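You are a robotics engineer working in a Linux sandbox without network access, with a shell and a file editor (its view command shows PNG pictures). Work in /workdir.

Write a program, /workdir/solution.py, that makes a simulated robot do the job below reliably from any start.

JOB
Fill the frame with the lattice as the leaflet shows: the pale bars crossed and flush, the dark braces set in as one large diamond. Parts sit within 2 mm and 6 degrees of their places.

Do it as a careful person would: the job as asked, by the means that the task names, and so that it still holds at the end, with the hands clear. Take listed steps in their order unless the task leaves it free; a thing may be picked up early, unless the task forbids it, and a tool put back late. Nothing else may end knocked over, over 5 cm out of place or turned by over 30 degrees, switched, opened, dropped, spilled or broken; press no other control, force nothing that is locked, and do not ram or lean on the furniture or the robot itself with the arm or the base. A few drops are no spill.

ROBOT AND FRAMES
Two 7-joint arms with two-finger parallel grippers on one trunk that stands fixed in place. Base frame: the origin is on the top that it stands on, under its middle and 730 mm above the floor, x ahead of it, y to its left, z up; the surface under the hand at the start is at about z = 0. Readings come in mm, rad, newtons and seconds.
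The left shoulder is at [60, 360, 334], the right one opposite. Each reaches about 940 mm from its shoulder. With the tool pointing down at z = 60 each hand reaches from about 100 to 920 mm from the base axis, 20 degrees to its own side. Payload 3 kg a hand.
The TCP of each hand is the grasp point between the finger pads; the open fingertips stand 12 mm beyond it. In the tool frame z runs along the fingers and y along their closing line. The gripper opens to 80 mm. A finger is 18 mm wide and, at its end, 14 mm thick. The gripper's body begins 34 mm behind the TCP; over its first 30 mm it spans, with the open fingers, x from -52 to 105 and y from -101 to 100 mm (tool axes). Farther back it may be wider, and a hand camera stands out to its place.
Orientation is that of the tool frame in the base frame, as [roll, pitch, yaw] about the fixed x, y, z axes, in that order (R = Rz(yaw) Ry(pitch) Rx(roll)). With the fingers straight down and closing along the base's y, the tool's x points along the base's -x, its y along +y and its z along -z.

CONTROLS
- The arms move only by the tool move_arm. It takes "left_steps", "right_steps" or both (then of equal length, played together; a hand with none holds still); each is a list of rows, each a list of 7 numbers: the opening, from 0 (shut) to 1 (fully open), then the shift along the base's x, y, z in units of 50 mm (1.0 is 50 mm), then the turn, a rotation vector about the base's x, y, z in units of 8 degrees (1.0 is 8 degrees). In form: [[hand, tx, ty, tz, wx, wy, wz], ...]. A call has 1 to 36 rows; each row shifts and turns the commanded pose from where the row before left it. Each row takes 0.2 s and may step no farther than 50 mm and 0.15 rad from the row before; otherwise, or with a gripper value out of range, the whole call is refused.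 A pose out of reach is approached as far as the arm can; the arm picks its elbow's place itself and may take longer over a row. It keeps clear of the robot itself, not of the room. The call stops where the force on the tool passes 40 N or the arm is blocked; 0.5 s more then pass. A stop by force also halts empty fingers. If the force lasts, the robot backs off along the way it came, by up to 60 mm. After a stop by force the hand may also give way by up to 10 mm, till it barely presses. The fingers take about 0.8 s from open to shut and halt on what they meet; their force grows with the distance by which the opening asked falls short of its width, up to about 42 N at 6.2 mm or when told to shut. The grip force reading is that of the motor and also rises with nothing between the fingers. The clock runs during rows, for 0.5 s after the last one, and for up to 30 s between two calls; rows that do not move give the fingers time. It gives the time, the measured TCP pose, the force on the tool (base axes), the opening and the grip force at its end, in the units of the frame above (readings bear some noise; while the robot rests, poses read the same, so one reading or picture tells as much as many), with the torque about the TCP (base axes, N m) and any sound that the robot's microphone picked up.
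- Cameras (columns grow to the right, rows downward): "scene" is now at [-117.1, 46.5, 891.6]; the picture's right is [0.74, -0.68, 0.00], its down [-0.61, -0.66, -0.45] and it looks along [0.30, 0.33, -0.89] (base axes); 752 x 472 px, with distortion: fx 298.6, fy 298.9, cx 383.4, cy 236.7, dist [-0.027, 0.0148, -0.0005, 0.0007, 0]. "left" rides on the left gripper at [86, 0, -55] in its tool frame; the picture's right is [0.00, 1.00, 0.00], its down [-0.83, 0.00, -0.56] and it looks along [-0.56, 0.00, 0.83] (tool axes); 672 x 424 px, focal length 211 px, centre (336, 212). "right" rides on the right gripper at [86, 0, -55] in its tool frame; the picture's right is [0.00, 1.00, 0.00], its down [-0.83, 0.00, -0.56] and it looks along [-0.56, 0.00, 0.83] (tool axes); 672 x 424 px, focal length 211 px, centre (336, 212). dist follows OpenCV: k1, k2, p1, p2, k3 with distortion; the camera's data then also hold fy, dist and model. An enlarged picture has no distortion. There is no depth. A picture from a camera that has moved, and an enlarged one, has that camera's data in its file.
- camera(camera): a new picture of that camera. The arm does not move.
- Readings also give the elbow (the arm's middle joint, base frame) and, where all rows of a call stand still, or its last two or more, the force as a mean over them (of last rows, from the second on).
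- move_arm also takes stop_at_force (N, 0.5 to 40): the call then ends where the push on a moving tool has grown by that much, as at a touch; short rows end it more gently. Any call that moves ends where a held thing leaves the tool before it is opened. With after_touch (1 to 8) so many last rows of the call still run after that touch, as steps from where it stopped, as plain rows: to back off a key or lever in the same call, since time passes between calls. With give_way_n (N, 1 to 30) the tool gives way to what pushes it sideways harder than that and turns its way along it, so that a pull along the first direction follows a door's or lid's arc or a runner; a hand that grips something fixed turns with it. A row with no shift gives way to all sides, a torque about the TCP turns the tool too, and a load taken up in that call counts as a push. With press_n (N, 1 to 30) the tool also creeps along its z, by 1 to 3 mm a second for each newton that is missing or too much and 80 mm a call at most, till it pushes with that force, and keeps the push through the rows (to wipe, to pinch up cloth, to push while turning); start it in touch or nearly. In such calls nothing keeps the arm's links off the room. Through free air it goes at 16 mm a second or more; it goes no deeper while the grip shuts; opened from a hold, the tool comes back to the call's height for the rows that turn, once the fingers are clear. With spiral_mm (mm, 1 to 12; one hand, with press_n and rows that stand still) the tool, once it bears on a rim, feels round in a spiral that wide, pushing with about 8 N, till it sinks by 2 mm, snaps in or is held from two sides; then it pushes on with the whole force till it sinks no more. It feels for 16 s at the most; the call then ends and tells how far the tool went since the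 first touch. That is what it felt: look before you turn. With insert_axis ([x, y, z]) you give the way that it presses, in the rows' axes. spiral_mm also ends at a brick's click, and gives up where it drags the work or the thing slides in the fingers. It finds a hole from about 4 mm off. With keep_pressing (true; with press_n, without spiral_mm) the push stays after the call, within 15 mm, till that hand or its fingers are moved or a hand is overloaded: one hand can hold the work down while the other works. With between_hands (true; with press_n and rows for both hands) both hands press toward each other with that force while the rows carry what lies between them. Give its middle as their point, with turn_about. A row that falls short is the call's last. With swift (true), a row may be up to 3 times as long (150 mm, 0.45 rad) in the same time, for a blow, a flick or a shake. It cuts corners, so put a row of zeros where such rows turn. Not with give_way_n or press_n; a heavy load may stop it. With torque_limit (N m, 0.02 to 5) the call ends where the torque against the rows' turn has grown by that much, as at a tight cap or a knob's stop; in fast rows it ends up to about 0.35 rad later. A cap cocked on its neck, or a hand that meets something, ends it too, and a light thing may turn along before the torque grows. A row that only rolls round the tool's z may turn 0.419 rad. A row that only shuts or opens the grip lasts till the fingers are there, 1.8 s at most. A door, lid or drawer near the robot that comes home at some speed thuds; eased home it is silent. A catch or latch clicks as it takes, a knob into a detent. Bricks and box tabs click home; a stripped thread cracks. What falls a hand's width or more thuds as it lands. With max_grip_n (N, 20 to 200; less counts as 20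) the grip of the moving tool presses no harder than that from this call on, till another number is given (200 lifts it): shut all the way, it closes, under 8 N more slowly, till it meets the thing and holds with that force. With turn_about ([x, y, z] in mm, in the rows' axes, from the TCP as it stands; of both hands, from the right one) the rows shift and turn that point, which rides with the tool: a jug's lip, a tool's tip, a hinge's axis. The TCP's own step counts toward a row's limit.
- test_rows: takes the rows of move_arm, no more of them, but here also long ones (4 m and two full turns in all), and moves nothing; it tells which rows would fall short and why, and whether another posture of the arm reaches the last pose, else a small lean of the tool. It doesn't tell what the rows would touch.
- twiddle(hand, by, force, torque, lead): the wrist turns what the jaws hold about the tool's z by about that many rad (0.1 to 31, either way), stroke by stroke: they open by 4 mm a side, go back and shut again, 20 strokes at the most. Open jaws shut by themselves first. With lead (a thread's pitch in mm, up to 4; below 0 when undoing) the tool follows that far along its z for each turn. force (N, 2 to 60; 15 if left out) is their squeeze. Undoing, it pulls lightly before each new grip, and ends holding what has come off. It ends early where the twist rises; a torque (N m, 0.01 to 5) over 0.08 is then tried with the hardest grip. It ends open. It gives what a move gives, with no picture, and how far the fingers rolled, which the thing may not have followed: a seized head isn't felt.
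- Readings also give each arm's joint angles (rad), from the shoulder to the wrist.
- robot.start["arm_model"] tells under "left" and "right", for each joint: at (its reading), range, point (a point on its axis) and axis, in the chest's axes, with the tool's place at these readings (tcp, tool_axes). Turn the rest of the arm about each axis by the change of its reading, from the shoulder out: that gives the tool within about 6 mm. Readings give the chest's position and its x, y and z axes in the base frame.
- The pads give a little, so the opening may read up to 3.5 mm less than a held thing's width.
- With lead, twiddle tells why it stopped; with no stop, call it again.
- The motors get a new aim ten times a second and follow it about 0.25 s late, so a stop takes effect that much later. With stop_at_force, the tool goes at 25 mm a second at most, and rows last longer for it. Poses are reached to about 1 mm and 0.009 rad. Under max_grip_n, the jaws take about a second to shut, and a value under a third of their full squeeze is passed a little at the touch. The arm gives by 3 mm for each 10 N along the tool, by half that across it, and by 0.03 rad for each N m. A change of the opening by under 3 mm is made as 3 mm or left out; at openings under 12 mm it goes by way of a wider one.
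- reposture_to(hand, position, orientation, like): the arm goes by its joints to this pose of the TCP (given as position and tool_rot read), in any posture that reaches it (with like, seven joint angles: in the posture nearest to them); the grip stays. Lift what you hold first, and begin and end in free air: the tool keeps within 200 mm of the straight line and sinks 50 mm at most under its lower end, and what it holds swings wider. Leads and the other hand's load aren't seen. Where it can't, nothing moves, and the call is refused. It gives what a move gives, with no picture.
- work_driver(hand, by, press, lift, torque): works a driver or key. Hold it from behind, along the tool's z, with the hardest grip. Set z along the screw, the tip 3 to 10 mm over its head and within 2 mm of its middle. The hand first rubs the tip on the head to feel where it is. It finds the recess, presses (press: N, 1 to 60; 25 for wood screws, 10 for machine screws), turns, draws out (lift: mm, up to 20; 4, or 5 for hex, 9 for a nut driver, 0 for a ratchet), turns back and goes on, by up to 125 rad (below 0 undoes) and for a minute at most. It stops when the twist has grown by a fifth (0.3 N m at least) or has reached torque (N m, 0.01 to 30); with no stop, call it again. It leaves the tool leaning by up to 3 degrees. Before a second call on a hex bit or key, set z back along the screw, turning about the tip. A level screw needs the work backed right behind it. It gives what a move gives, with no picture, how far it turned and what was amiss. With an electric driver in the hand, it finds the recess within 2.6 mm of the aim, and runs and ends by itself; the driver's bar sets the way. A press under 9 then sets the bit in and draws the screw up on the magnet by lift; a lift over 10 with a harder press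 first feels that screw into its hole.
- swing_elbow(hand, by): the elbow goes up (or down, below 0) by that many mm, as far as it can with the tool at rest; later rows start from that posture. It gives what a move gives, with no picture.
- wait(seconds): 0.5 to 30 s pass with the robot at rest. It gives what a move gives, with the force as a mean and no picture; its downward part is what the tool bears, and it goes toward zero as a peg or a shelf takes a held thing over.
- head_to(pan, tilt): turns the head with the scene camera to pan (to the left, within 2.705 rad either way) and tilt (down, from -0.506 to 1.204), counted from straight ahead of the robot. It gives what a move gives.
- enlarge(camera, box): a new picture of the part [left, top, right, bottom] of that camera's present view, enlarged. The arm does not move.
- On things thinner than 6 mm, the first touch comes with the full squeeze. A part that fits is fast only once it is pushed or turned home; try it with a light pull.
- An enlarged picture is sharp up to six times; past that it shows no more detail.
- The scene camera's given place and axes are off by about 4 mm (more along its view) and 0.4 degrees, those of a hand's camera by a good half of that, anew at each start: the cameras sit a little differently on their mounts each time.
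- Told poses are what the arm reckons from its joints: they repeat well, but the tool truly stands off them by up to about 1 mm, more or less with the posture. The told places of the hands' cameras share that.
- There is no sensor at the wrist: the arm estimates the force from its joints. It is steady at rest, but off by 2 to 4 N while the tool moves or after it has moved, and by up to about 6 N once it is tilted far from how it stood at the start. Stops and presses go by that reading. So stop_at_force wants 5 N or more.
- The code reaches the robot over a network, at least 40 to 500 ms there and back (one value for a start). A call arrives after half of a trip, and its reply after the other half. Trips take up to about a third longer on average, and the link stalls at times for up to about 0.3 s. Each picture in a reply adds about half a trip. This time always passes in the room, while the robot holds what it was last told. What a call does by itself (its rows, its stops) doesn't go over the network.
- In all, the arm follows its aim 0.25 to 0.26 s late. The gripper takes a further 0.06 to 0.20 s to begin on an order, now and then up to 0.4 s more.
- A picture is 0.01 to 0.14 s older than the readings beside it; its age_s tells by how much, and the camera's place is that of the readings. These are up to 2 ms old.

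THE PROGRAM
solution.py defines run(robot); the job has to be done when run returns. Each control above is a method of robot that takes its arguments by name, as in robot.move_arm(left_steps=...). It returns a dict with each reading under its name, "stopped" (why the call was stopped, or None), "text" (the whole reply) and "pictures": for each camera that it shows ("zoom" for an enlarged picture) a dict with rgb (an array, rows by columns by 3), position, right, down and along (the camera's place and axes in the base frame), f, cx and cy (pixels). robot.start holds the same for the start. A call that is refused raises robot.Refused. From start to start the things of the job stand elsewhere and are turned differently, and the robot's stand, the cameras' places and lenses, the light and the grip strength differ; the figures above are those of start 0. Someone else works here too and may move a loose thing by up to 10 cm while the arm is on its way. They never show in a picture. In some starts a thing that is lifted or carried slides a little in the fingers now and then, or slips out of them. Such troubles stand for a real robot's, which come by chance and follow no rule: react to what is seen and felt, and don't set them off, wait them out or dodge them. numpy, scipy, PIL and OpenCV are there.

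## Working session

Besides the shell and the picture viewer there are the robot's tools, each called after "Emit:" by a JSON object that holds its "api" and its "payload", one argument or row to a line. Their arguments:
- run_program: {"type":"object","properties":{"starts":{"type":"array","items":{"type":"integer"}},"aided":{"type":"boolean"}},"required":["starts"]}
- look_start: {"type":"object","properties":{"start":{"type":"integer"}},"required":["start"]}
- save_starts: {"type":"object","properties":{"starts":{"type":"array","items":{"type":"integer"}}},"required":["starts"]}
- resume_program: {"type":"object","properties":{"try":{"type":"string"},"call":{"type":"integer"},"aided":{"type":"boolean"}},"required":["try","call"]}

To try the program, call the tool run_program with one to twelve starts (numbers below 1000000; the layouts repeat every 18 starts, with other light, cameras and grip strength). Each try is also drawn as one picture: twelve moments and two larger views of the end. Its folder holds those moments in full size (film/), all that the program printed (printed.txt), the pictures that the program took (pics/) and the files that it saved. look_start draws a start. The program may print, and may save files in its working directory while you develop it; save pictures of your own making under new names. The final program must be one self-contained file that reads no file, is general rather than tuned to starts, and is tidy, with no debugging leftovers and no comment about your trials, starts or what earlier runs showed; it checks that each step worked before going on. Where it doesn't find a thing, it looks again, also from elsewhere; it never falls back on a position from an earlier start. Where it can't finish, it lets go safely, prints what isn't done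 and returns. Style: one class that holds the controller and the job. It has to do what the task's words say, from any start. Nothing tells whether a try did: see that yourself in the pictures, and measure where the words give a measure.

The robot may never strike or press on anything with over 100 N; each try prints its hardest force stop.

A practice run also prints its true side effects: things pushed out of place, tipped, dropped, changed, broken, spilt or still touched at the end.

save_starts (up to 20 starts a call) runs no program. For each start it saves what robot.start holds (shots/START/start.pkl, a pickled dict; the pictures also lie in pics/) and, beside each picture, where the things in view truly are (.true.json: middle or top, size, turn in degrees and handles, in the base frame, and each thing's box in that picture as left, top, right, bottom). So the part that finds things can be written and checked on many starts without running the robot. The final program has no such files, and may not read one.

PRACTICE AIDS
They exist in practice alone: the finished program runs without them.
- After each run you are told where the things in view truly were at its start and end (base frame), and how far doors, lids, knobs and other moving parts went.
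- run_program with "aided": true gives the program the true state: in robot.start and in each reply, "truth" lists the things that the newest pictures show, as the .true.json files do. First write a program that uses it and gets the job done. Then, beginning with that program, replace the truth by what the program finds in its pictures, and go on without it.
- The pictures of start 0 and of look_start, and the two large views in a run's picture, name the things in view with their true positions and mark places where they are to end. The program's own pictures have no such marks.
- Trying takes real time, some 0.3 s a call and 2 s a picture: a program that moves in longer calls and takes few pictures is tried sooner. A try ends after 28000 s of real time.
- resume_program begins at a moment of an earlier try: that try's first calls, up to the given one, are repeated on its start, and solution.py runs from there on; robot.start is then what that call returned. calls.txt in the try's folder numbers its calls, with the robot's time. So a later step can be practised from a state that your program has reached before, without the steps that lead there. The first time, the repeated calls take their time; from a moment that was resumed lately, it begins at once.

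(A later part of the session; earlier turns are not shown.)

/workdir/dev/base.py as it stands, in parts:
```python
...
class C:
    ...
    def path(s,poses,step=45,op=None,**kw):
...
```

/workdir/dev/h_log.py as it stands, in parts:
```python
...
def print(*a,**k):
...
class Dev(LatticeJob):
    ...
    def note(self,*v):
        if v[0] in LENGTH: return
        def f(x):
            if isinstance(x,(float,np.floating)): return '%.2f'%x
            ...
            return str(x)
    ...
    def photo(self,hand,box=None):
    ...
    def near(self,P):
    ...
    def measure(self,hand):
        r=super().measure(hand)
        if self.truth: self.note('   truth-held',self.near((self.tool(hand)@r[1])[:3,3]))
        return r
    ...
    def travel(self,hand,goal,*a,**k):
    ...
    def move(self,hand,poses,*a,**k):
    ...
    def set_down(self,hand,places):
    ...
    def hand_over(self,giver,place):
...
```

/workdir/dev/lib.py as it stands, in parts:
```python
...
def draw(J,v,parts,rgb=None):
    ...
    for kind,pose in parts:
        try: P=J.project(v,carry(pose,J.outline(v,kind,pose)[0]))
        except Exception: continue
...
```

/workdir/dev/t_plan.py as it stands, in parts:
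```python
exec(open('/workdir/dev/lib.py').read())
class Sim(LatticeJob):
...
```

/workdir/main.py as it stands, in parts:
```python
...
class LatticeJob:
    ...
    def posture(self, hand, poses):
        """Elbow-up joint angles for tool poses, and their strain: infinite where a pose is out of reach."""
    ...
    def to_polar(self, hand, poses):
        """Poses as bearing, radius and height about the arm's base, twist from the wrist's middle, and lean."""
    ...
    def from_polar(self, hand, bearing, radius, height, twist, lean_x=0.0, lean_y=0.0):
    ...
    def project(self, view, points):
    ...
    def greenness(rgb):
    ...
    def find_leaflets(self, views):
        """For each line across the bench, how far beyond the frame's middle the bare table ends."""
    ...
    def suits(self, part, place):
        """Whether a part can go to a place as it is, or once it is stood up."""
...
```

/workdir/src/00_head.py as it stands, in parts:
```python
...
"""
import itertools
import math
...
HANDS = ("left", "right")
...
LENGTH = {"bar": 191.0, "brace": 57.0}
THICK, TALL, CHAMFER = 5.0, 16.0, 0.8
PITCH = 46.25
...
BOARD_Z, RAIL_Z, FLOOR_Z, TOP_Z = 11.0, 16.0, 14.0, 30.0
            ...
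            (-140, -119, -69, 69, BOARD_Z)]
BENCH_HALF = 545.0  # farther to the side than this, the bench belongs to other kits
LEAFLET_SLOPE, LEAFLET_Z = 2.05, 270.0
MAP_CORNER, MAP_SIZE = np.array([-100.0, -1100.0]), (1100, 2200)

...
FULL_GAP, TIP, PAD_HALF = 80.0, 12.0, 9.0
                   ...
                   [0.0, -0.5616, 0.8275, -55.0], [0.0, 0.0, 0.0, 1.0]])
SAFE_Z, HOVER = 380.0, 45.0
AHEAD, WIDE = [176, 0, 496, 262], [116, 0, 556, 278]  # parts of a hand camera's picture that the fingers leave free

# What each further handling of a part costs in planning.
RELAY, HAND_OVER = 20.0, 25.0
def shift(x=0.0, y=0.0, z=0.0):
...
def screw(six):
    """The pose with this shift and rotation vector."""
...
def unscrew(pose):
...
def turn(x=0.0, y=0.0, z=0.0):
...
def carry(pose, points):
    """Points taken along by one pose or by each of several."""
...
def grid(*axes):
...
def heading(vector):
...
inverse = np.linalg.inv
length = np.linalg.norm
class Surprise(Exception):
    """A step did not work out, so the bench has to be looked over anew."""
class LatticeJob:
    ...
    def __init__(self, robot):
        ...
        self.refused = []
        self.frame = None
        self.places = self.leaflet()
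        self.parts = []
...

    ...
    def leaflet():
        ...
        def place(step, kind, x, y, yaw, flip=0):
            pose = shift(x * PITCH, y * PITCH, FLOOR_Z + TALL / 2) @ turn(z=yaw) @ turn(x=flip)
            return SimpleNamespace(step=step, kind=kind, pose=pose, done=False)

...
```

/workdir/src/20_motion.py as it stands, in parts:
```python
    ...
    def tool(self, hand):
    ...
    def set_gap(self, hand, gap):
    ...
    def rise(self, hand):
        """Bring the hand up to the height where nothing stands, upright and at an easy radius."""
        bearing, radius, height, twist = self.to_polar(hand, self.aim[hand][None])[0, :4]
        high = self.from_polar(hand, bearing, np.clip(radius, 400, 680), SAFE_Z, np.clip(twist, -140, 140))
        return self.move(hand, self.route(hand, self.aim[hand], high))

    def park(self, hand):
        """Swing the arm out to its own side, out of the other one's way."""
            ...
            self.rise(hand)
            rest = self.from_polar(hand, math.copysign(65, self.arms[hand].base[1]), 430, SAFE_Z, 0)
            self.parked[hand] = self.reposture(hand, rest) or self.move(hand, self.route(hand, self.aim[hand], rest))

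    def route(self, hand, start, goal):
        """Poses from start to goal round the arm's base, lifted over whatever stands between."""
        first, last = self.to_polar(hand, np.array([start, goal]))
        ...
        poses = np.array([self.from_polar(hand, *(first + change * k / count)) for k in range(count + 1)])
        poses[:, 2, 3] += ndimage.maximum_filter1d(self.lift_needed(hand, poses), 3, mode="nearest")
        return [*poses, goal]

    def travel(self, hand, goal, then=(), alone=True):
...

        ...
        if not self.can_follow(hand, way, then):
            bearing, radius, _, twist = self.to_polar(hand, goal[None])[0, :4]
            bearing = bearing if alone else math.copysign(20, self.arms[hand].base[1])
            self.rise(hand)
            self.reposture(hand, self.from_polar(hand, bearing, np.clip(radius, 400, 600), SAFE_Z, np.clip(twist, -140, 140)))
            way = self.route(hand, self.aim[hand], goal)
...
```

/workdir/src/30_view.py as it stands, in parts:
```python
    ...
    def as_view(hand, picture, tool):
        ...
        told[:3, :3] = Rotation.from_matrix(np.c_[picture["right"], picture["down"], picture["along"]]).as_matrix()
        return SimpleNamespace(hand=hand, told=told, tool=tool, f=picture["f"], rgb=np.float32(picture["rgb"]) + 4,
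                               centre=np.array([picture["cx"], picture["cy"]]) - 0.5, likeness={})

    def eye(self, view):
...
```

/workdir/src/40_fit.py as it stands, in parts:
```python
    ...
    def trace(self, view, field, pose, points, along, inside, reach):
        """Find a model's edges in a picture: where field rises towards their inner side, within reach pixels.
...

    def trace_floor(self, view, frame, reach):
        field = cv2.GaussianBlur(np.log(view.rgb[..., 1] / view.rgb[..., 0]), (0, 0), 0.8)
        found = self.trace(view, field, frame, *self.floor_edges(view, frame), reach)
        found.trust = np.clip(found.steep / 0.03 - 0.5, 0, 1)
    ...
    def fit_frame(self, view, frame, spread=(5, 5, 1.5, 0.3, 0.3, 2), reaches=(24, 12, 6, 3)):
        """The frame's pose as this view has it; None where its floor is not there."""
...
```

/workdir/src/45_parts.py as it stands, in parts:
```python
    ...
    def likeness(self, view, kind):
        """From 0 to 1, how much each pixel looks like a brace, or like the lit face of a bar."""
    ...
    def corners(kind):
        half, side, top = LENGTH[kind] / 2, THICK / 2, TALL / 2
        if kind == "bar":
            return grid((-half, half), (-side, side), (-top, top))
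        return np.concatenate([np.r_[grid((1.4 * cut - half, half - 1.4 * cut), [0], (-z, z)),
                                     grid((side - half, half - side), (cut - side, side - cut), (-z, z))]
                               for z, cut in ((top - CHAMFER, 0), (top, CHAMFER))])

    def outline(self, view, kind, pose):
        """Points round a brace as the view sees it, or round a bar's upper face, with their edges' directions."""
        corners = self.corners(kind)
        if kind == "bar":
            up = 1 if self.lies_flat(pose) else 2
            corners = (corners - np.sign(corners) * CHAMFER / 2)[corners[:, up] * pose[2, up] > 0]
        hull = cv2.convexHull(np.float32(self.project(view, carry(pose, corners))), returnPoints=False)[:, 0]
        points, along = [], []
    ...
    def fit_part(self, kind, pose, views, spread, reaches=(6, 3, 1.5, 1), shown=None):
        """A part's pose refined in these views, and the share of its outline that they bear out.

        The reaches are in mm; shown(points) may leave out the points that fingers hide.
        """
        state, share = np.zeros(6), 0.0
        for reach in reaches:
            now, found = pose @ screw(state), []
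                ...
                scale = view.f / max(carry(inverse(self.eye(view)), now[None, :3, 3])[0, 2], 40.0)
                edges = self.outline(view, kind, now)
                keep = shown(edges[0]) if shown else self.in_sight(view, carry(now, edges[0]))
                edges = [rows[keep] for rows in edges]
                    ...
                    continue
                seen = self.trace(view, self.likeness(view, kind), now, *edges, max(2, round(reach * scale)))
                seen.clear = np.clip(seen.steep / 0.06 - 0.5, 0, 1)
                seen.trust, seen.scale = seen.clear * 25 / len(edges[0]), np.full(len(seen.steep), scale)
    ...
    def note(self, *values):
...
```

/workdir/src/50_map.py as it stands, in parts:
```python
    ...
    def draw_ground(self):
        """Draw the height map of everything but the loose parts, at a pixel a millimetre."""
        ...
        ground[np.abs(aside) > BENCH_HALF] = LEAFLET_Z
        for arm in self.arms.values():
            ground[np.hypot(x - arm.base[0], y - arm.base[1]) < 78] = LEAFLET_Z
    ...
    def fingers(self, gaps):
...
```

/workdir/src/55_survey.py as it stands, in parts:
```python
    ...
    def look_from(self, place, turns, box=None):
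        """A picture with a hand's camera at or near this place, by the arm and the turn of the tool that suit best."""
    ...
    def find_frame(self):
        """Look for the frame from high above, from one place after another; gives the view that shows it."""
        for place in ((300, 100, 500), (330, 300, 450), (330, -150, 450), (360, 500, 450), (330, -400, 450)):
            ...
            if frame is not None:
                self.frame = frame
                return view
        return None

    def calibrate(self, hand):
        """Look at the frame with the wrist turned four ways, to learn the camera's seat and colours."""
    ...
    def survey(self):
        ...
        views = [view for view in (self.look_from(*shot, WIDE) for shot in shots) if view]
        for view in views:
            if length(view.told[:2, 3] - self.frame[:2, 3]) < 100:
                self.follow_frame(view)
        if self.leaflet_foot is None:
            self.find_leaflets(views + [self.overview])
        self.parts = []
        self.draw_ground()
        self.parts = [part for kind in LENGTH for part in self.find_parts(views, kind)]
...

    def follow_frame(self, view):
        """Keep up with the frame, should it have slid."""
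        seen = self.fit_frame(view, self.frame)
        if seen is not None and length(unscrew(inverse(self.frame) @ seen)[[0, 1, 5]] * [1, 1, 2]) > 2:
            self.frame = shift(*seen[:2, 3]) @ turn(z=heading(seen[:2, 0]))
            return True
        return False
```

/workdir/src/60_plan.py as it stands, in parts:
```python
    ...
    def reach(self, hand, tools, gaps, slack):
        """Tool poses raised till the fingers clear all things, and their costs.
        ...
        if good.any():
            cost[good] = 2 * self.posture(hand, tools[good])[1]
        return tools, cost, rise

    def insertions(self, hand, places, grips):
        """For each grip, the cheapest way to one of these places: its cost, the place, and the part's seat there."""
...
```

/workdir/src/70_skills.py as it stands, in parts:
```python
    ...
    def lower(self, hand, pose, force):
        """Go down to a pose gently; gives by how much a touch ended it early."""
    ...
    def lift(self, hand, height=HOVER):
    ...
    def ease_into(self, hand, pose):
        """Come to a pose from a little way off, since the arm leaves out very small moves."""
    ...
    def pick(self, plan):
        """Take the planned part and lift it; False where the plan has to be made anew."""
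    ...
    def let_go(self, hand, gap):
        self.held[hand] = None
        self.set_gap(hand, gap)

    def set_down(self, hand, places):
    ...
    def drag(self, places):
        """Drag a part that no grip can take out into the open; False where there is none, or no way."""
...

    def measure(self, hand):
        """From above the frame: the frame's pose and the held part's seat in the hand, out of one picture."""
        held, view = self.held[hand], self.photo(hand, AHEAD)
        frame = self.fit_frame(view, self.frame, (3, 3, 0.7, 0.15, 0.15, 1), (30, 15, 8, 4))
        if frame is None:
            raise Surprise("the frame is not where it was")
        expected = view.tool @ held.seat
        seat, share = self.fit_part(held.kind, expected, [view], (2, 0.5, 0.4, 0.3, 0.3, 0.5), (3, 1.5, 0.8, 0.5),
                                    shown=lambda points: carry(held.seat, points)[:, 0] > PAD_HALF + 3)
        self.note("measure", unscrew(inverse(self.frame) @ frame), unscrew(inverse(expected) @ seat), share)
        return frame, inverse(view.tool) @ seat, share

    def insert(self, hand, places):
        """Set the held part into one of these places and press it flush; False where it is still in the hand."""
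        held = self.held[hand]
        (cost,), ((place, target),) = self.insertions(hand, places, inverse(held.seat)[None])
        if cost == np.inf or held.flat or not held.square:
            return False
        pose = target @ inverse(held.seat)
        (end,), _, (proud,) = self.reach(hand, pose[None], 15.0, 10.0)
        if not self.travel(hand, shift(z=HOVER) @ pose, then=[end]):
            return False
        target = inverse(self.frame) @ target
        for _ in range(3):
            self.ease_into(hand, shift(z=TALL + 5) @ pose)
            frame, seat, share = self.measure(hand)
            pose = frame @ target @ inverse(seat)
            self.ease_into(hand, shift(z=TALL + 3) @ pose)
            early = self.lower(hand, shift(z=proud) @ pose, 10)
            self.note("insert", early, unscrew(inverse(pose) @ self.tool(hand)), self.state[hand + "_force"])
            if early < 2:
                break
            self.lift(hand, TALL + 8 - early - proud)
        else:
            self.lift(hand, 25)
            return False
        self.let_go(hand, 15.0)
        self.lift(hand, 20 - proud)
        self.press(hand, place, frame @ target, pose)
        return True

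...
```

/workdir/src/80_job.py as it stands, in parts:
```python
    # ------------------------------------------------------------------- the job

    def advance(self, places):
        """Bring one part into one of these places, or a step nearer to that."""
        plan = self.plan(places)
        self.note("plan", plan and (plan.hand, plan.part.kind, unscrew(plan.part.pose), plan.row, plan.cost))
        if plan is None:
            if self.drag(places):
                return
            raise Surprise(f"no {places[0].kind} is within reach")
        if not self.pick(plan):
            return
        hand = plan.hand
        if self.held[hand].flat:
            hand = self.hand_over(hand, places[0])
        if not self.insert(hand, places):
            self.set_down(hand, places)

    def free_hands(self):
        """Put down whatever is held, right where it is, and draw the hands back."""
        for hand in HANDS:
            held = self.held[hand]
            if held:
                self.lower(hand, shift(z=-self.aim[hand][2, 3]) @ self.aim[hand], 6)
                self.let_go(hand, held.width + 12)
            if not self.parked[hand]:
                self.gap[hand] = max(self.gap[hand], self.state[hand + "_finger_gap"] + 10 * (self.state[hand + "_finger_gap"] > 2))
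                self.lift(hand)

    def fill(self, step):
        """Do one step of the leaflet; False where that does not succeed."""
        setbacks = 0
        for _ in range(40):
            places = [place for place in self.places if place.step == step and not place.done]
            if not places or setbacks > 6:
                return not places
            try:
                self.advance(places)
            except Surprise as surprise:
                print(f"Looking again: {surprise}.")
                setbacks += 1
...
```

```bash
cd /workdir; python3 - <<'E'
import re
def sub(f,a,b,n=1):
    s=open(f).read(); assert s.count(a)>=1,(f,a); open(f,'w').write(s.replace(a,b) if n==0 else s.replace(a,b,n))
# ---- head
sub('src/00_head.py','''BENCH_HALF = 545.0  # farther to the side than this, the bench belongs to other kits
LEAFLET_SLOPE, LEAFLET_Z = 2.05, 270.0''','''BENCH_HALF = 545.0  # farther to the side than this, the bench belongs to other kits
WALL, WALL_Z = 350.0, 900.0  # the window wall, as seen from the frame's middle
LEAFLET_SLOPE, LEAFLET_Z = 2.05, 270.0''')
sub('src/00_head.py','SAFE_Z, HOVER = 380.0, 45.0','SAFE_Z, EASY_RADIUS, HOVER = 380.0, 430.0, 45.0')
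sub('src/00_head.py','''        self.frame = None
''','''        self.frame = self.overview = None
''')
# ---- motion
sub('src/20_motion.py','''        bearing, radius, height, twist = self.to_polar(hand, self.aim[hand][None])[0, :4]
        high = self.from_polar(hand, bearing, np.clip(radius, 400, 680), SAFE_Z, np.clip(twist, -140, 140))
''','''        bearing, _, _, twist = self.to_polar(hand, self.aim[hand][None])[0, :4]
        high = self.from_polar(hand, bearing, EASY_RADIUS, SAFE_Z, np.clip(twist, -140, 140))
''')
sub('src/20_motion.py','430, SAFE_Z, 0)','EASY_RADIUS, SAFE_Z, 0)')
sub('src/20_motion.py','''        """Poses from start to goal round the arm's base, lifted over whatever stands between."""''','''        """Poses from start to goal round the arm's base, kept off the wall and lifted over whatever stands between."""''')
sub('src/20_motion.py','''        poses[:, 2, 3] += ndimage''','''        poses[:, 0, 3] = np.minimum(poses[:, 0, 3], max(start[0, 3], goal[0, 3], EASY_RADIUS))
        poses[:, 2, 3] += ndimage''')
sub('src/20_motion.py','''            bearing, radius, _, twist = self.to_polar(hand, goal[None])[0, :4]
''','''            bearing, _, _, twist = self.to_polar(hand, goal[None])[0, :4]
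''')
sub('src/20_motion.py','np.clip(radius, 400, 600), SAFE_Z','EASY_RADIUS, SAFE_Z')
# ---- map
sub('src/50_map.py','''        for arm in self.arms.values():''','''        ground[ahead > WALL] = WALL_Z
        for arm in self.arms.values():''')
# ---- plan
sub('src/60_plan.py','''            cost[good] = 2 * self.posture(hand, tools[good])[1]
''','''            stretch = length(tools[good, :2, 3] - self.arms[hand].base, axis=1) / 600
            cost[good] = 2 * self.posture(hand, tools[good])[1] + stretch ** 3
''')
# ---- fit
sub('src/40_fit.py','''    def trace_floor(self, view, frame, reach):
        field = cv2.GaussianBlur(np.log(view.rgb[..., 1] / view.rgb[..., 0]), (0, 0), 0.8)
        found = self.trace(view, field, frame,''','''    def trace_floor(self, view, frame, reach):
        found = self.trace(view, view.green, frame,''')
sub('src/30_view.py','''        return SimpleNamespace(hand=hand, told=told, tool=tool, f=picture["f"], rgb=np.float32(picture["rgb"]) + 4,
                               centre''','''        rgb = np.float32(picture["rgb"]) + 4
        return SimpleNamespace(hand=hand, told=told, tool=tool, f=picture["f"], rgb=rgb,
                               green=cv2.GaussianBlur(np.log(rgb[..., 1] / rgb[..., 0]), (0, 0), 0.8),
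                               centre''')
# ---- parts
sub('src/45_parts.py','''    def outline(self, view, kind, pose):
        """Points round a brace as the view sees it, or round a bar's upper face, with their edges' directions."""
        corners = self.corners(kind)
        if kind == "bar":
''','''    def outline(self, view, kind, pose, whole):
        """Points round a part as the view sees it, or round its upper face only, with their edges' directions."""
        corners = self.corners(kind)
        if not whole:
''')
sub('src/45_parts.py','''        if kind == "bar":
            return grid((-half, half), (-side, side), (-top, top))
''','''        if kind == "bar":
            return np.concatenate([grid(*((-size, size) for size in np.array([half, side, top]) - CHAMFER * (1 - axis)))
                                   for axis in np.eye(3)])
''')
sub('src/45_parts.py','''            corners = (corners - np.sign(corners) * CHAMFER / 2)[corners[:, up] * pose[2, up] > 0]
''','''            corners = grid(*((-size, size) for size in corners.max(axis=0) - CHAMFER / 2))
            corners = corners[corners[:, up] * pose[2, up] > 0]
''')
sub('src/45_parts.py','''        The reaches are in mm; shown(points) may leave out the points that fingers hide.
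        """
        state, share = np.zeros(6), 0.0
''','''        The reaches are in mm. For a held part, shown(points) leaves out the points that the fingers hide.
        Of a loose bar only the lit upper face stands out; a held one is seen whole against the green floor.
        """
        state, share = np.zeros(6), 0.0
''')
sub('src/45_parts.py','''                edges = self.outline(view, kind, now)
''','''                edges = self.outline(view, kind, now, whole=kind == "brace" or shown is not None)
''')
sub('src/45_parts.py','''                seen = self.trace(view, self.likeness(view, kind), now, *edges, max(2, round(reach * scale)))
''','''                field = -2.5 * view.green if shown and kind == "bar" else self.likeness(view, kind)
                seen = self.trace(view, field, now, *edges, max(2, round(reach * scale)))
''')
# ---- skills
s=open('src/70_skills.py').read()
a=s.index('    def measure(self, hand):')
s=s[:a]+'''    def measure(self, hand):
        """From above the frame: the frame's pose, and the held part's seat in the hand, out of one picture."""
        held, view = self.held[hand], self.photo(hand, AHEAD)
        frame = self.fit_frame(view, self.frame, (3, 3, 0.5, 0.1, 0.1, 1), (30, 15, 8, 4))
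        if frame is None:
            raise Surprise("the frame is not where it was")
        fits = []
        for slid in (0, -5, 5, -10, 10):
            seat = held.seat @ shift(slid)
            fits.append(self.fit_part(held.kind, view.tool @ seat, [view], (3, 0.5, 0.3, 0.3, 0.1, 0.4), (3.5, 1.5, 0.8, 0.5),
                                      shown=lambda points: carry(seat, points)[:, 0] > PAD_HALF + 3))
        pose, share = max(fits, key=lambda fit: fit[1] - 0.004 * length(fit[0][:3, 3] - fits[0][0][:3, 3]))
        self.note("measure", unscrew(inverse(self.frame) @ frame), unscrew(inverse(view.tool @ held.seat) @ pose), share)
        held.seat = inverse(view.tool) @ pose
        return frame

    def level(self, hand, target):
        """Rest the held bar on the frame's rim, beside its slots, so that it comes to sit level in the fingers."""
        held = self.held[hand]
        beside = target @ shift(0, 12, TALL) @ inverse(held.seat)
        self.move(hand, [shift(z=18) @ self.aim[hand], shift(z=12) @ beside] if self.aim[hand][2, 3] < beside[2, 3] + 8
                  else [shift(z=12) @ beside], step=12.0)
        early = self.lower(hand, shift(z=-10) @ beside, 15) - 10
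        self.note("level", early, self.state[hand + "_force"])
        if early > 8:
            raise Surprise("something lies on the frame")
        rest = self.tool(hand) @ held.seat
        held.seat = inverse(self.tool(hand)) @ shift(*rest[:2, 3], TOP_Z + TALL / 2) @ turn(z=heading(rest[:2, 0]))

    def enter(self, hand, target, proud):
        """Lower the held part into its place, to within proud of its seat; False where it catches.

        A bar goes in with one end first, which is then slid up to the end of its slot to guide the other.
        """
        held = self.held[hand]
        ahead = np.sign(held.seat[0, 0])
        steps = [(0, TALL + 3, 0)]
        if held.kind == "bar":
            steps = [(-1.3, TALL + 6, 2), (-1.3, TALL - 0.2, 2), (1.2, TALL - 0.2, 2), (1.2, TALL - 3.5, 0), (0.2, TALL - 6, 0)]
        poses = [target @ shift(ahead * along, 0, up) @ turn(y=ahead * dip) @ inverse(held.seat)
                 for along, up, dip in [*steps, (0, proud, 0)]]
        self.ease_into(hand, poses[0])
        self.move(hand, poses[1:], step=2.0, stop_at_force=12)
        early = self.tool(hand)[2, 3] - poses[-1][2, 3]
        self.note("insert", early, unscrew(inverse(poses[-1]) @ self.tool(hand)), self.state[hand + "_force"])
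        if early > 2:
            self.lift(hand, TALL + 8 - early - proud)
        return early <= 2

    def insert(self, hand, places):
        """Set the held part into one of these places and press it flush; False where it is still in the hand."""
        held = self.held[hand]
        (cost,), ((place, target),) = self.insertions(hand, places, inverse(held.seat)[None])
        if cost == np.inf or held.flat or not held.square:
            return False
        pose = target @ inverse(held.seat)
        (end,), _, (proud,) = self.reach(hand, pose[None], 15.0, 10.0)
        if not self.travel(hand, shift(z=HOVER) @ pose, then=[end]):
            return False
        back, inside = -18 * np.sign(held.seat[0, 0]) * (held.kind == "bar"), inverse(self.frame) @ target
        for _ in range(3):
            if held.kind == "bar":
                self.level(hand, target)
            self.ease_into(hand, target @ shift(back, 0, TALL + 5) @ inverse(held.seat))
            target = self.measure(hand) @ inside
            if self.enter(hand, target, proud):
                break
        else:
            self.lift(hand, 25)
            return False
        self.let_go(hand, 15.0)
        self.lift(hand, 20 - proud)
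        self.press(hand, place, target, target @ inverse(held.seat))
        return True

    def press(self, hand, place, seat, pose):
        """Push a part down with the shut fingertips, and feel whether it is flush."""
        along = carry(inverse(seat) @ pose, np.array([[0, 0, TIP]]))[0, 0] if place.kind == "bar" else 0.0
        edge = -PAD_HALF * np.clip(pose[2, 0] * 20, -1, 1)
        touch = pose.copy()
        touch[:3, 3] = carry(seat, np.array([[along, 0, TALL / 2]]))[0] - pose[:3, :3] @ [edge, 0, TIP]
        self.move(hand, [shift(z=11) @ touch])
        self.set_gap(hand, 0.0)
        self.lower(hand, shift(z=-6) @ touch, 30)
        proud, push = self.tool(hand)[2, 3] - touch[2, 3], self.state[hand + "_force"][2]
        self.note("press", proud, push)
        self.lift(hand)
        if abs(proud) > 1.6:
            raise Surprise(f"a {place.kind} is not flush")
        place.done = True
        self.draw_ground()

'''
open('src/70_skills.py','w').write(s)
# ---- hook
sub('dev/h_log.py',"self.near((self.tool(hand)@r[1])[:3,3])","self.near((self.tool(hand)@self.held[hand].seat)[:3,3])")
sub('dev/lib.py',"J.outline(v,kind,pose)[0]","J.outline(v,kind,pose,kind=='brace')[0]")
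E
dev/build.sh h_log; cat dev/t_survey.py; cat dev/t_plan.py | head -60
```

```text
1380 solution.py
exec(open('/workdir/dev/lib.py').read())
V=len(sys.argv)==2
for s in [int(a) for a in sys.argv[1:]] or range(18):
    J,D,T=calibrated(s)
    for h in HANDS: J.learn_tint([d['view'] for d in D if d['hand']==h and d['tag']=='cal'][1])
    S=[d['view'] for d in D if d['tag']=='sur']
    t0=time.time(); J.find_leaflets(S+[D[0]['view']]); J.draw_ground(); t1=time.time()
    notes=[]; J.note=lambda *a:notes.append(a)
    P=J.find_parts(S,'bar')+J.find_parts(S,'brace')
    print(s,'n',[sum(p.kind==k for p in P) for k in LENGTH],'t',round(t1-t0,1),round(time.time()-t1,1),len(notes))
    for k,f,g,p,sh in notes:
        tt=min([t for t in T if k in t['name']],key=lambda t:length(t['centre']-p[:3,3]))
        e=p[:3,3]-tt['centre']; ey=wrap(heading(p[:2,0])-tt['yaw'],180)
        mine=[q for q in P if length(q.pose[:3,3]-p[:3,3])<1e-6]
        if mine: p=mine[0].pose
        tilt=math.degrees(math.acos(p[2,2])); et=tilt-tt['tilt'] if k=='bar' and not 60<tilt<120 else abs(90-tilt)-abs(90-tt['tilt'])
        if V or (not mine and sh>0.5 and length(e)>12) or (mine and (length(e)>2 or abs(ey)>2 or abs(et)>4 or sh<0.6)): print('   ',k,'OK ' if mine else 'rej',round(f,2),round(sh,2),desc(p),'err',e.round(1),round(ey,1),round(et),'tilt',tt['tilt'])
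    J.parts=P; pickle.dump({k:getattr(J,k) for k in ("frame","parts","leaflet_foot","mount","tint")},open(f"/tmp/job{s}.pkl","wb"))
    if V: sheet([draw(J,v,[(p.kind,p.pose) for p in P]) for v in S],3)
exec(open('/workdir/dev/lib.py').read())
class Sim(LatticeJob):
    def sim(self):
        out=[]
        for step in (2,3,4,5):
            for _ in range(12):
                places=[p for p in self.places if p.step==step and not p.done]
                if not places: break
                plan=self.plan(places)
                if plan is None:
                    ps=[p for p in self.parts if self.suits(p,places[0])]
                    part=ps[0]; self.parts.remove(part); self.draw_parts(); t0=time.time(); r=self.slide(part,places); self.parts.append(part)
                    if r:
                        mv=r[2]@inverse(r[1]); c=shift(*part.pose[:3,3]); w=unscrew(inverse(c)@mv@c); part.pose=c@screw(w*.7)@inverse(c)@part.pose; self.draw_parts()
                        out.append('DRAG(%s %s at %s %.0fs)'%(r[0],w[[0,1,5]].round(),r[1][:3,3].round(),time.time()-t0)); continue
                    out.append('\n   NOPLAN %s\n'%[desc(p.pose).tolist() for p in ps]); places[0].done=True; self.parts.remove(ps[0]); self.draw_ground(); continue
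                h,part=plan.hand,plan.part; flat=self.lies_flat(part.pose); t=self.grips[part.kind,flat]
                (pose,),_,(rise,)=self.grasps(h,part,[plan.row]); seat=self.seat(part.pose)
                slid=unscrew(inverse(pose)@seat@t.approach[plan.row])
                held=self.held[h]=SimpleNamespace(kind=part.kind,flat=flat,width=t.width[plan.row],own=inverse(seat)@part.pose,seat=screw(slid*[1,0,1,0,1,0])@inverse(t.grip[plan.row]),square=t.skew[plan.row]==0)
                self.aim[h]=pose; self.parts.remove(part); self.draw_parts()
                g=t.grip[plan.row]; s='%s%s%.0f'%(h[0],'F' if flat else '',plan.cost)
                if plan.cost>6: s+='[%d,%d %s p%d k%d r%.0f]'%(*part.pose[:2,3],'end' if held.width>50 else 's%d'%(g@[0,0,12,1])[0],math.degrees(math.acos(-g[2,2]))+.5,t.skew[plan.row],rise)
                if flat:
                    m=self.meeting(h,places[0])
                    if m:
                        give,take,roll=m; self.held[h]=None; h=HANDS[h=='left']; self.aim[h]=take
                        held=self.held[h]=SimpleNamespace(kind=held.kind,flat=False,width=THICK,seat=inverse(take)@give@held.seat@turn(x=roll),own=turn(x=-roll)@held.own,square=False); s+='>HO'
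                (c,),((place,target),)=self.insertions(h,places,inverse(held.seat)[None])
                if c<np.inf and held.square and not held.flat: place.done=True; self.draw_ground()
                else:
                    p=self.resting_place(h,places)
                    if p is None: out.append(s+'>NOSPOT'); places[0].done=True; self.held[h]=None; continue
                    self.parts.append(SimpleNamespace(kind=held.kind,pose=p@held.seat@held.own,tries=0)); self.draw_parts(); s+='>(%d,%d)'%tuple(p[:2,3])
                self.held[h]=None; out.append(s)
            out.append('|')
        return ' '.join(out)
def job(s,cls=Sim):
    J=cls(SimpleNamespace(start=pickle.load(open(f'/workdir/shots/{s}/start.pkl','rb'))))
    J.__dict__.update(pickle.load(open(f'/tmp/job{s}.pkl','rb'))); J.draw_ground(); return J
if __name__=='__main__':
  for s in [int(a) for a in sys.argv[1:]] or range(18):
    J=job(s); t0=time.time(); r=J.sim(); print(s,'%.0fs'%(time.time()-t0),r,flush=True)
```

```bash
cd /workdir; cat > dev/ed.py <<'E'
import re
def sub(f,a,b,n=1):
    f='/workdir/'+f
    s=open(f).read(); assert s.count(a)>=1,(f,a); open(f,'w').write(s.replace(a,b) if n==0 else s.replace(a,b,n))
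def fn(f,name,text):
    """replace method name (with decorator) in file f by text"""
    f='/workdir/'+f; s=open(f).read()
    m=re.search(r'(    @staticmethod\n)?    def %s\(.*?(?=^    (?:def |@|# ---)|\Z)'%name,s,re.S|re.M); assert m,name
    open(f,'w').write(s[:m.start()]+(text.strip('\n')+'\n\n' if text.strip() else '')+s[m.end():])
E
python3 - <<'E'
import sys; sys.path.insert(0,'/workdir/dev')
from ed import *
sub('src/70_skills.py','''        self.move(hand, [shift(z=18) @ self.aim[hand], shift(z=12) @ beside] if self.aim[hand][2, 3] < beside[2, 3] + 8
                  else [shift(z=12) @ beside], step=12.0)
''','''        self.move(hand, [shift(z=16) @ beside], step=12.0)
''')
sub('src/70_skills.py','self.lift(hand, TALL + 8 - early - proud)','self.lift(hand, HOVER - early - proud)')
sub('src/70_skills.py','''            self.lift(hand, 25)
            return False
''','''            return False
''')
sub('src/70_skills.py','''        self.press(hand, place, target, target @ inverse(held.seat))
''','''        self.press(hand, place, target, inverse(held.seat))
''')
fn('src/70_skills.py','press','''
    def press(self, hand, place, seat, grip):
        """Push a part down with the shut fingertips, leaning as in this grip, and feel whether it is flush.

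        A bar is pushed near both ends, and so is a brace that a push on its middle leaves proud.
        """
        corner = [-PAD_HALF * np.clip(grip[2, 0] * 20, -1, 1), 0, TIP]

        def push(along):
            touch = seat @ shift(along, 0, TALL / 2) @ screw(unscrew(grip) * [0, 0, 0, 1, 1, 1]) @ shift(*-np.array(corner))
            self.move(hand, [shift(z=max(12, self.aim[hand][2, 3] - touch[2, 3])) @ touch, shift(z=11) @ touch])
            if self.gap[hand] > 0:
                self.set_gap(hand, 0.0)
            self.lower(hand, shift(z=-6) @ touch, 30)
            proud = self.tool(hand)[2, 3] - touch[2, 3]
            self.note("press", proud, self.state[hand + "_force"][2])
            self.lift(hand, 14)
            return proud

        proud = [push(along) for along in ((-PITCH, PITCH) if place.kind == "bar" else (0,))]
        if max(proud) > FLUSH:
            proud = [push(along * LENGTH[place.kind]) for along in (-0.25, 0.25, 0)][1:]
        self.lift(hand, HOVER - 14)
        if np.abs(proud).max() > FLUSH + 1 or max(proud) > FLUSH:
            raise Surprise(f"a {place.kind} is not flush")
        place.done = True
        self.draw_ground()

    def press_fallen(self, places):
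        """Press home a loose part that already stands in one of these places; False where there is none."""
        for part, place in itertools.product(self.parts, places):
            off = inverse(self.frame @ place.pose) @ part.pose
            if part.kind == place.kind and self.suits(part, place) and length(off[:2, 3]) < 3 \\
                    and abs(off[0, 0]) > 0.99 and abs(off[2, 2]) > 0.97 and place.pressed < 2:
                table = self.grips[part.kind, False]
                grips = table.grip[table.skew == 0]
                options = [(cost + extra, hand, way[1], grip) for hand in HANDS for cost, way, grip, extra
                           in zip(*self.insertions(hand, [place], grips), grips, table.cost[table.skew == 0])]
                cost, hand, seat, grip = min(options, key=lambda option: option[0])
                self.gap[hand] = 0.0
                if cost < np.inf and self.travel(hand, shift(z=HOVER) @ seat @ grip):
                    place.pressed += 1
                    self.parts.remove(part)
                    self.press(hand, place, seat, grip)
                    return True
        return False
''')
sub('src/00_head.py','pose=pose, done=False)','pose=pose, done=False, pressed=0)')
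sub('src/00_head.py','''# What each further''','''FLUSH = 1.2  # how proud a part may feel under the fingertips
PATIENCE = 24  # how many rounds in a row may bring no further part in

# What each further''')
sub('src/20_motion.py','''            self.held[hand] = None
            raise''','''            self.held[hand] = None
            self.doubts.append(self.aim[hand][:2, 3])
            raise''')
sub('src/55_survey.py','''        for view in views:
            if length(view.told[:2, 3] - self.frame[:2, 3]) < 100:
                self.follow_frame(view)
        if self.leaflet_foot is None:
            self.find_leaflets(views + [self.overview])
        self.parts = []
''','''        above = [view for view in views if length(view.told[:2, 3] - self.frame[:2, 3]) < 160]
        above.sort(key=lambda view: length(view.told[:2, 3] - self.frame[:2, 3]))
        if not any(self.follow_frame(view) for view in above):
            self.overview = None
            raise Surprise("the frame is not where it was")
        self.check_places(above)
        self.find_leaflets(views + [self.overview])
        self.parts, self.doubts = [], []
''')
fn('src/55_survey.py','follow_frame','''
    def follow_frame(self, view):
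        """Keep up with the frame, should it have slid; False where this view does not show it near its place."""
        seen = self.fit_frame(view, self.frame)
        if seen is not None and length(unscrew(inverse(self.frame) @ seen)[[0, 1, 5]] * [1, 1, 2]) > 2:
            self.frame = shift(*seen[:2, 3]) @ turn(z=heading(seen[:2, 0]))
        return seen is not None

    def check_places(self, views):
        """Count a part as not in any more where none of these views shows its top edge in its place."""
        for place in self.places:
            edge = grid(np.linspace(-0.4, 0.4, 25) * LENGTH[place.kind], [0], [TALL / 2])
            edge = carry(self.frame @ self.seat(place.pose), edge)
            shares = []
            for view in views:
                at = np.float32(self.project(view, edge))[None]
                field = self.likeness(view, "brace") if place.kind == "brace" else np.float32(self.greenness(view.rgb) < 0.06)
                shares.append(cv2.remap(field, at[..., 0], at[..., 1], cv2.INTER_LINEAR).mean())
            self.note("check", place.kind, place.done, shares)
            place.done = place.done and max(shares) > 0.7

    def inspect(self):
        """Look at the finished lattice from two sides."""
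        turns = [turn(z=yaw) @ turn(y=19) for yaw in (-90, 90)]
        views = [self.look_from(spot, turns, WIDE) for spot in carry(self.frame, grid([0], (-30, 30), [240]))]
        views = [view for view in views if view and self.follow_frame(view)]
        if views:
            self.check_places(views)
        if not views or not all(place.done for place in self.places):
            raise Surprise("the lattice does not look complete")
''')
sub('src/55_survey.py','''        """Look for the frame from high above, from one place after another; gives the view that shows it."""''','''        """Look for the frame from high above, from one place after another."""''')
sub('src/55_survey.py','''                self.frame = frame
                return view
        return None
''','''                self.frame, self.overview = frame, view
                return
        raise Surprise("the frame is nowhere to be seen")
''')
sub('src/55_survey.py','''                return True
        return False

    def survey''','''                return
        self.overview = None
        raise Surprise(f"the {hand} camera does not make out the frame")

    def survey''')
open('/workdir/src/80_job.py','w').write('''    # ------------------------------------------------------------------- the job

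    def advance(self, places):
        """Bring one part into one of these places, or a step nearer to that."""
        if self.press_fallen(places):
            return
        plan = self.plan(places)
        self.note("plan", plan and (plan.hand, plan.part.kind, unscrew(plan.part.pose), plan.row, plan.cost))
        if plan is None:
            if not self.drag(places):
                raise Surprise(f"no {places[0].kind} is within reach")
        elif self.pick(plan):
            hand = self.hand_over(plan.hand, places[0]) if self.held[plan.hand].flat else plan.hand
            if not self.insert(hand, places):
                self.set_down(hand, places)

    def free_hands(self):
        """Put down whatever is held, on a free spot or else right where it is, and lift the hands off the work."""
        for hand in HANDS:
            held = self.held[hand]
            if held:
                try:
                    self.lift(hand)
                    self.set_down(hand, [place for place in self.places if place.kind == held.kind])
                except Surprise:
                    if self.held[hand]:
                        self.lower(hand, shift(z=-self.aim[hand][2, 3]) @ self.aim[hand], 6)
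                        self.let_go(hand, held.width + 12)
            if not self.parked[hand] and self.aim[hand][2, 3] < 200:
                if self.state[hand + "_finger_gap"] > max(2, self.gap[hand] + 2):
                    self.set_gap(hand, min(self.state[hand + "_finger_gap"] + 10, FULL_GAP))
                self.lift(hand)

    def look_round(self):
        """Find the frame, unless it is known, and then the parts."""
        self.free_hands()
        if self.overview is None:
            for hand in HANDS:
                self.park(hand)
            self.find_frame()
            for hand in HANDS:
                self.calibrate(hand)
        self.survey()

    def work(self):
        """Do the leaflet's steps in their order, and look round anew after each surprise."""
        idle, fewest, informed = 0, len(self.places), False
        while idle < PATIENCE:
            missing = [place for place in self.places if not place.done]
            idle, fewest = (0, len(missing)) if len(missing) < fewest else (idle + 1, fewest)
            try:
                if not informed:
                    self.look_round()
                    informed = True
                elif missing:
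                    self.advance([place for place in missing if place.step == missing[0].step])
                else:
                    return self.inspect()
            except (Surprise, self.robot.Refused) as surprise:
                print(f"Looking again: {surprise}.")
                informed = False

    def run(self):
        try:
            self.work()
        finally:
            with contextlib.suppress(Surprise, self.robot.Refused):
                self.free_hands()
                for hand in HANDS:
                    self.park(hand)
        missing = [place.kind for place in self.places if not place.done]
        print(f"Not done: {missing.count('bar')} bars and {missing.count('brace')} braces are not in." if missing else "Done.")
''')
sub('src/00_head.py','import itertools','import contextlib\nimport itertools')
sub('dev/h_log.py',"        if v[0] in LENGTH: return","        if v[0] in LENGTH or v[0]=='check' and not v[2]: return")
E
dev/build.sh h_log; python3 dev/t_survey.py 12 4 | tail; python3 dev/t_plan.py 12 4 6
```

```text
1452 solution.py
12 n [6, 8] t 0.4 8.9 15
    brace OK  0.85 0.65 [ 477.7 -301.3   22.   150.2    5.8    0.2] err [-0.3 -0.3  3. ] 0.2 -6 tilt 0
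4 n [6, 8] t 0.3 9.1 14
    bar OK  0.83 0.6 [187.   96.8  16.9 138.2  -5.2  -0.1] err [-1.  -2.2 -0.1] 0.2 -2 tilt 7
    brace OK  0.9 0.82 [ 198.6 -361.2   19.   137.4   -0.     0. ] err [-2.4 -0.2  0. ] 0.4 0 tilt 0
    brace OK  0.89 0.86 [ 296.8 -347.8   19.   117.3   -0.    -0. ] err [-2.2  0.2  0. ] 0.3 0 tilt 0
    brace OK  0.88 0.92 [ 461.9 -480.7   19.    23.9   -0.    -0. ] err [-2.1  0.3 -0. ] -0.1 0 tilt 0
    brace OK  0.85 0.81 [ 496.4 -432.6   19.    14.1   -0.     0. ] err [-2.6  0.4 -0. ] 0.1 0 tilt 0
12 13s r1 l1 r2 | l1 l1 l2 | r1 r1 r1 r1 | r1 r2 l3 r3 |
4 14s r1 r2 l2 | l1 l1 l2 | r1 r1 r1 r2 | r2 r2 l3 r22[491,-301 end p0 k0 r0]>(467,-325) r1 |
6 14s l1 r2 r2 | l1 l1 l2 | r1 r1 r1 r1 | l2 l2 l3 lF69[185,-218 end p10 k0 r0]>(136,-94) rF47[142,-98 s13 p25 k0 r0]>HO>(435,165) l2 |
```

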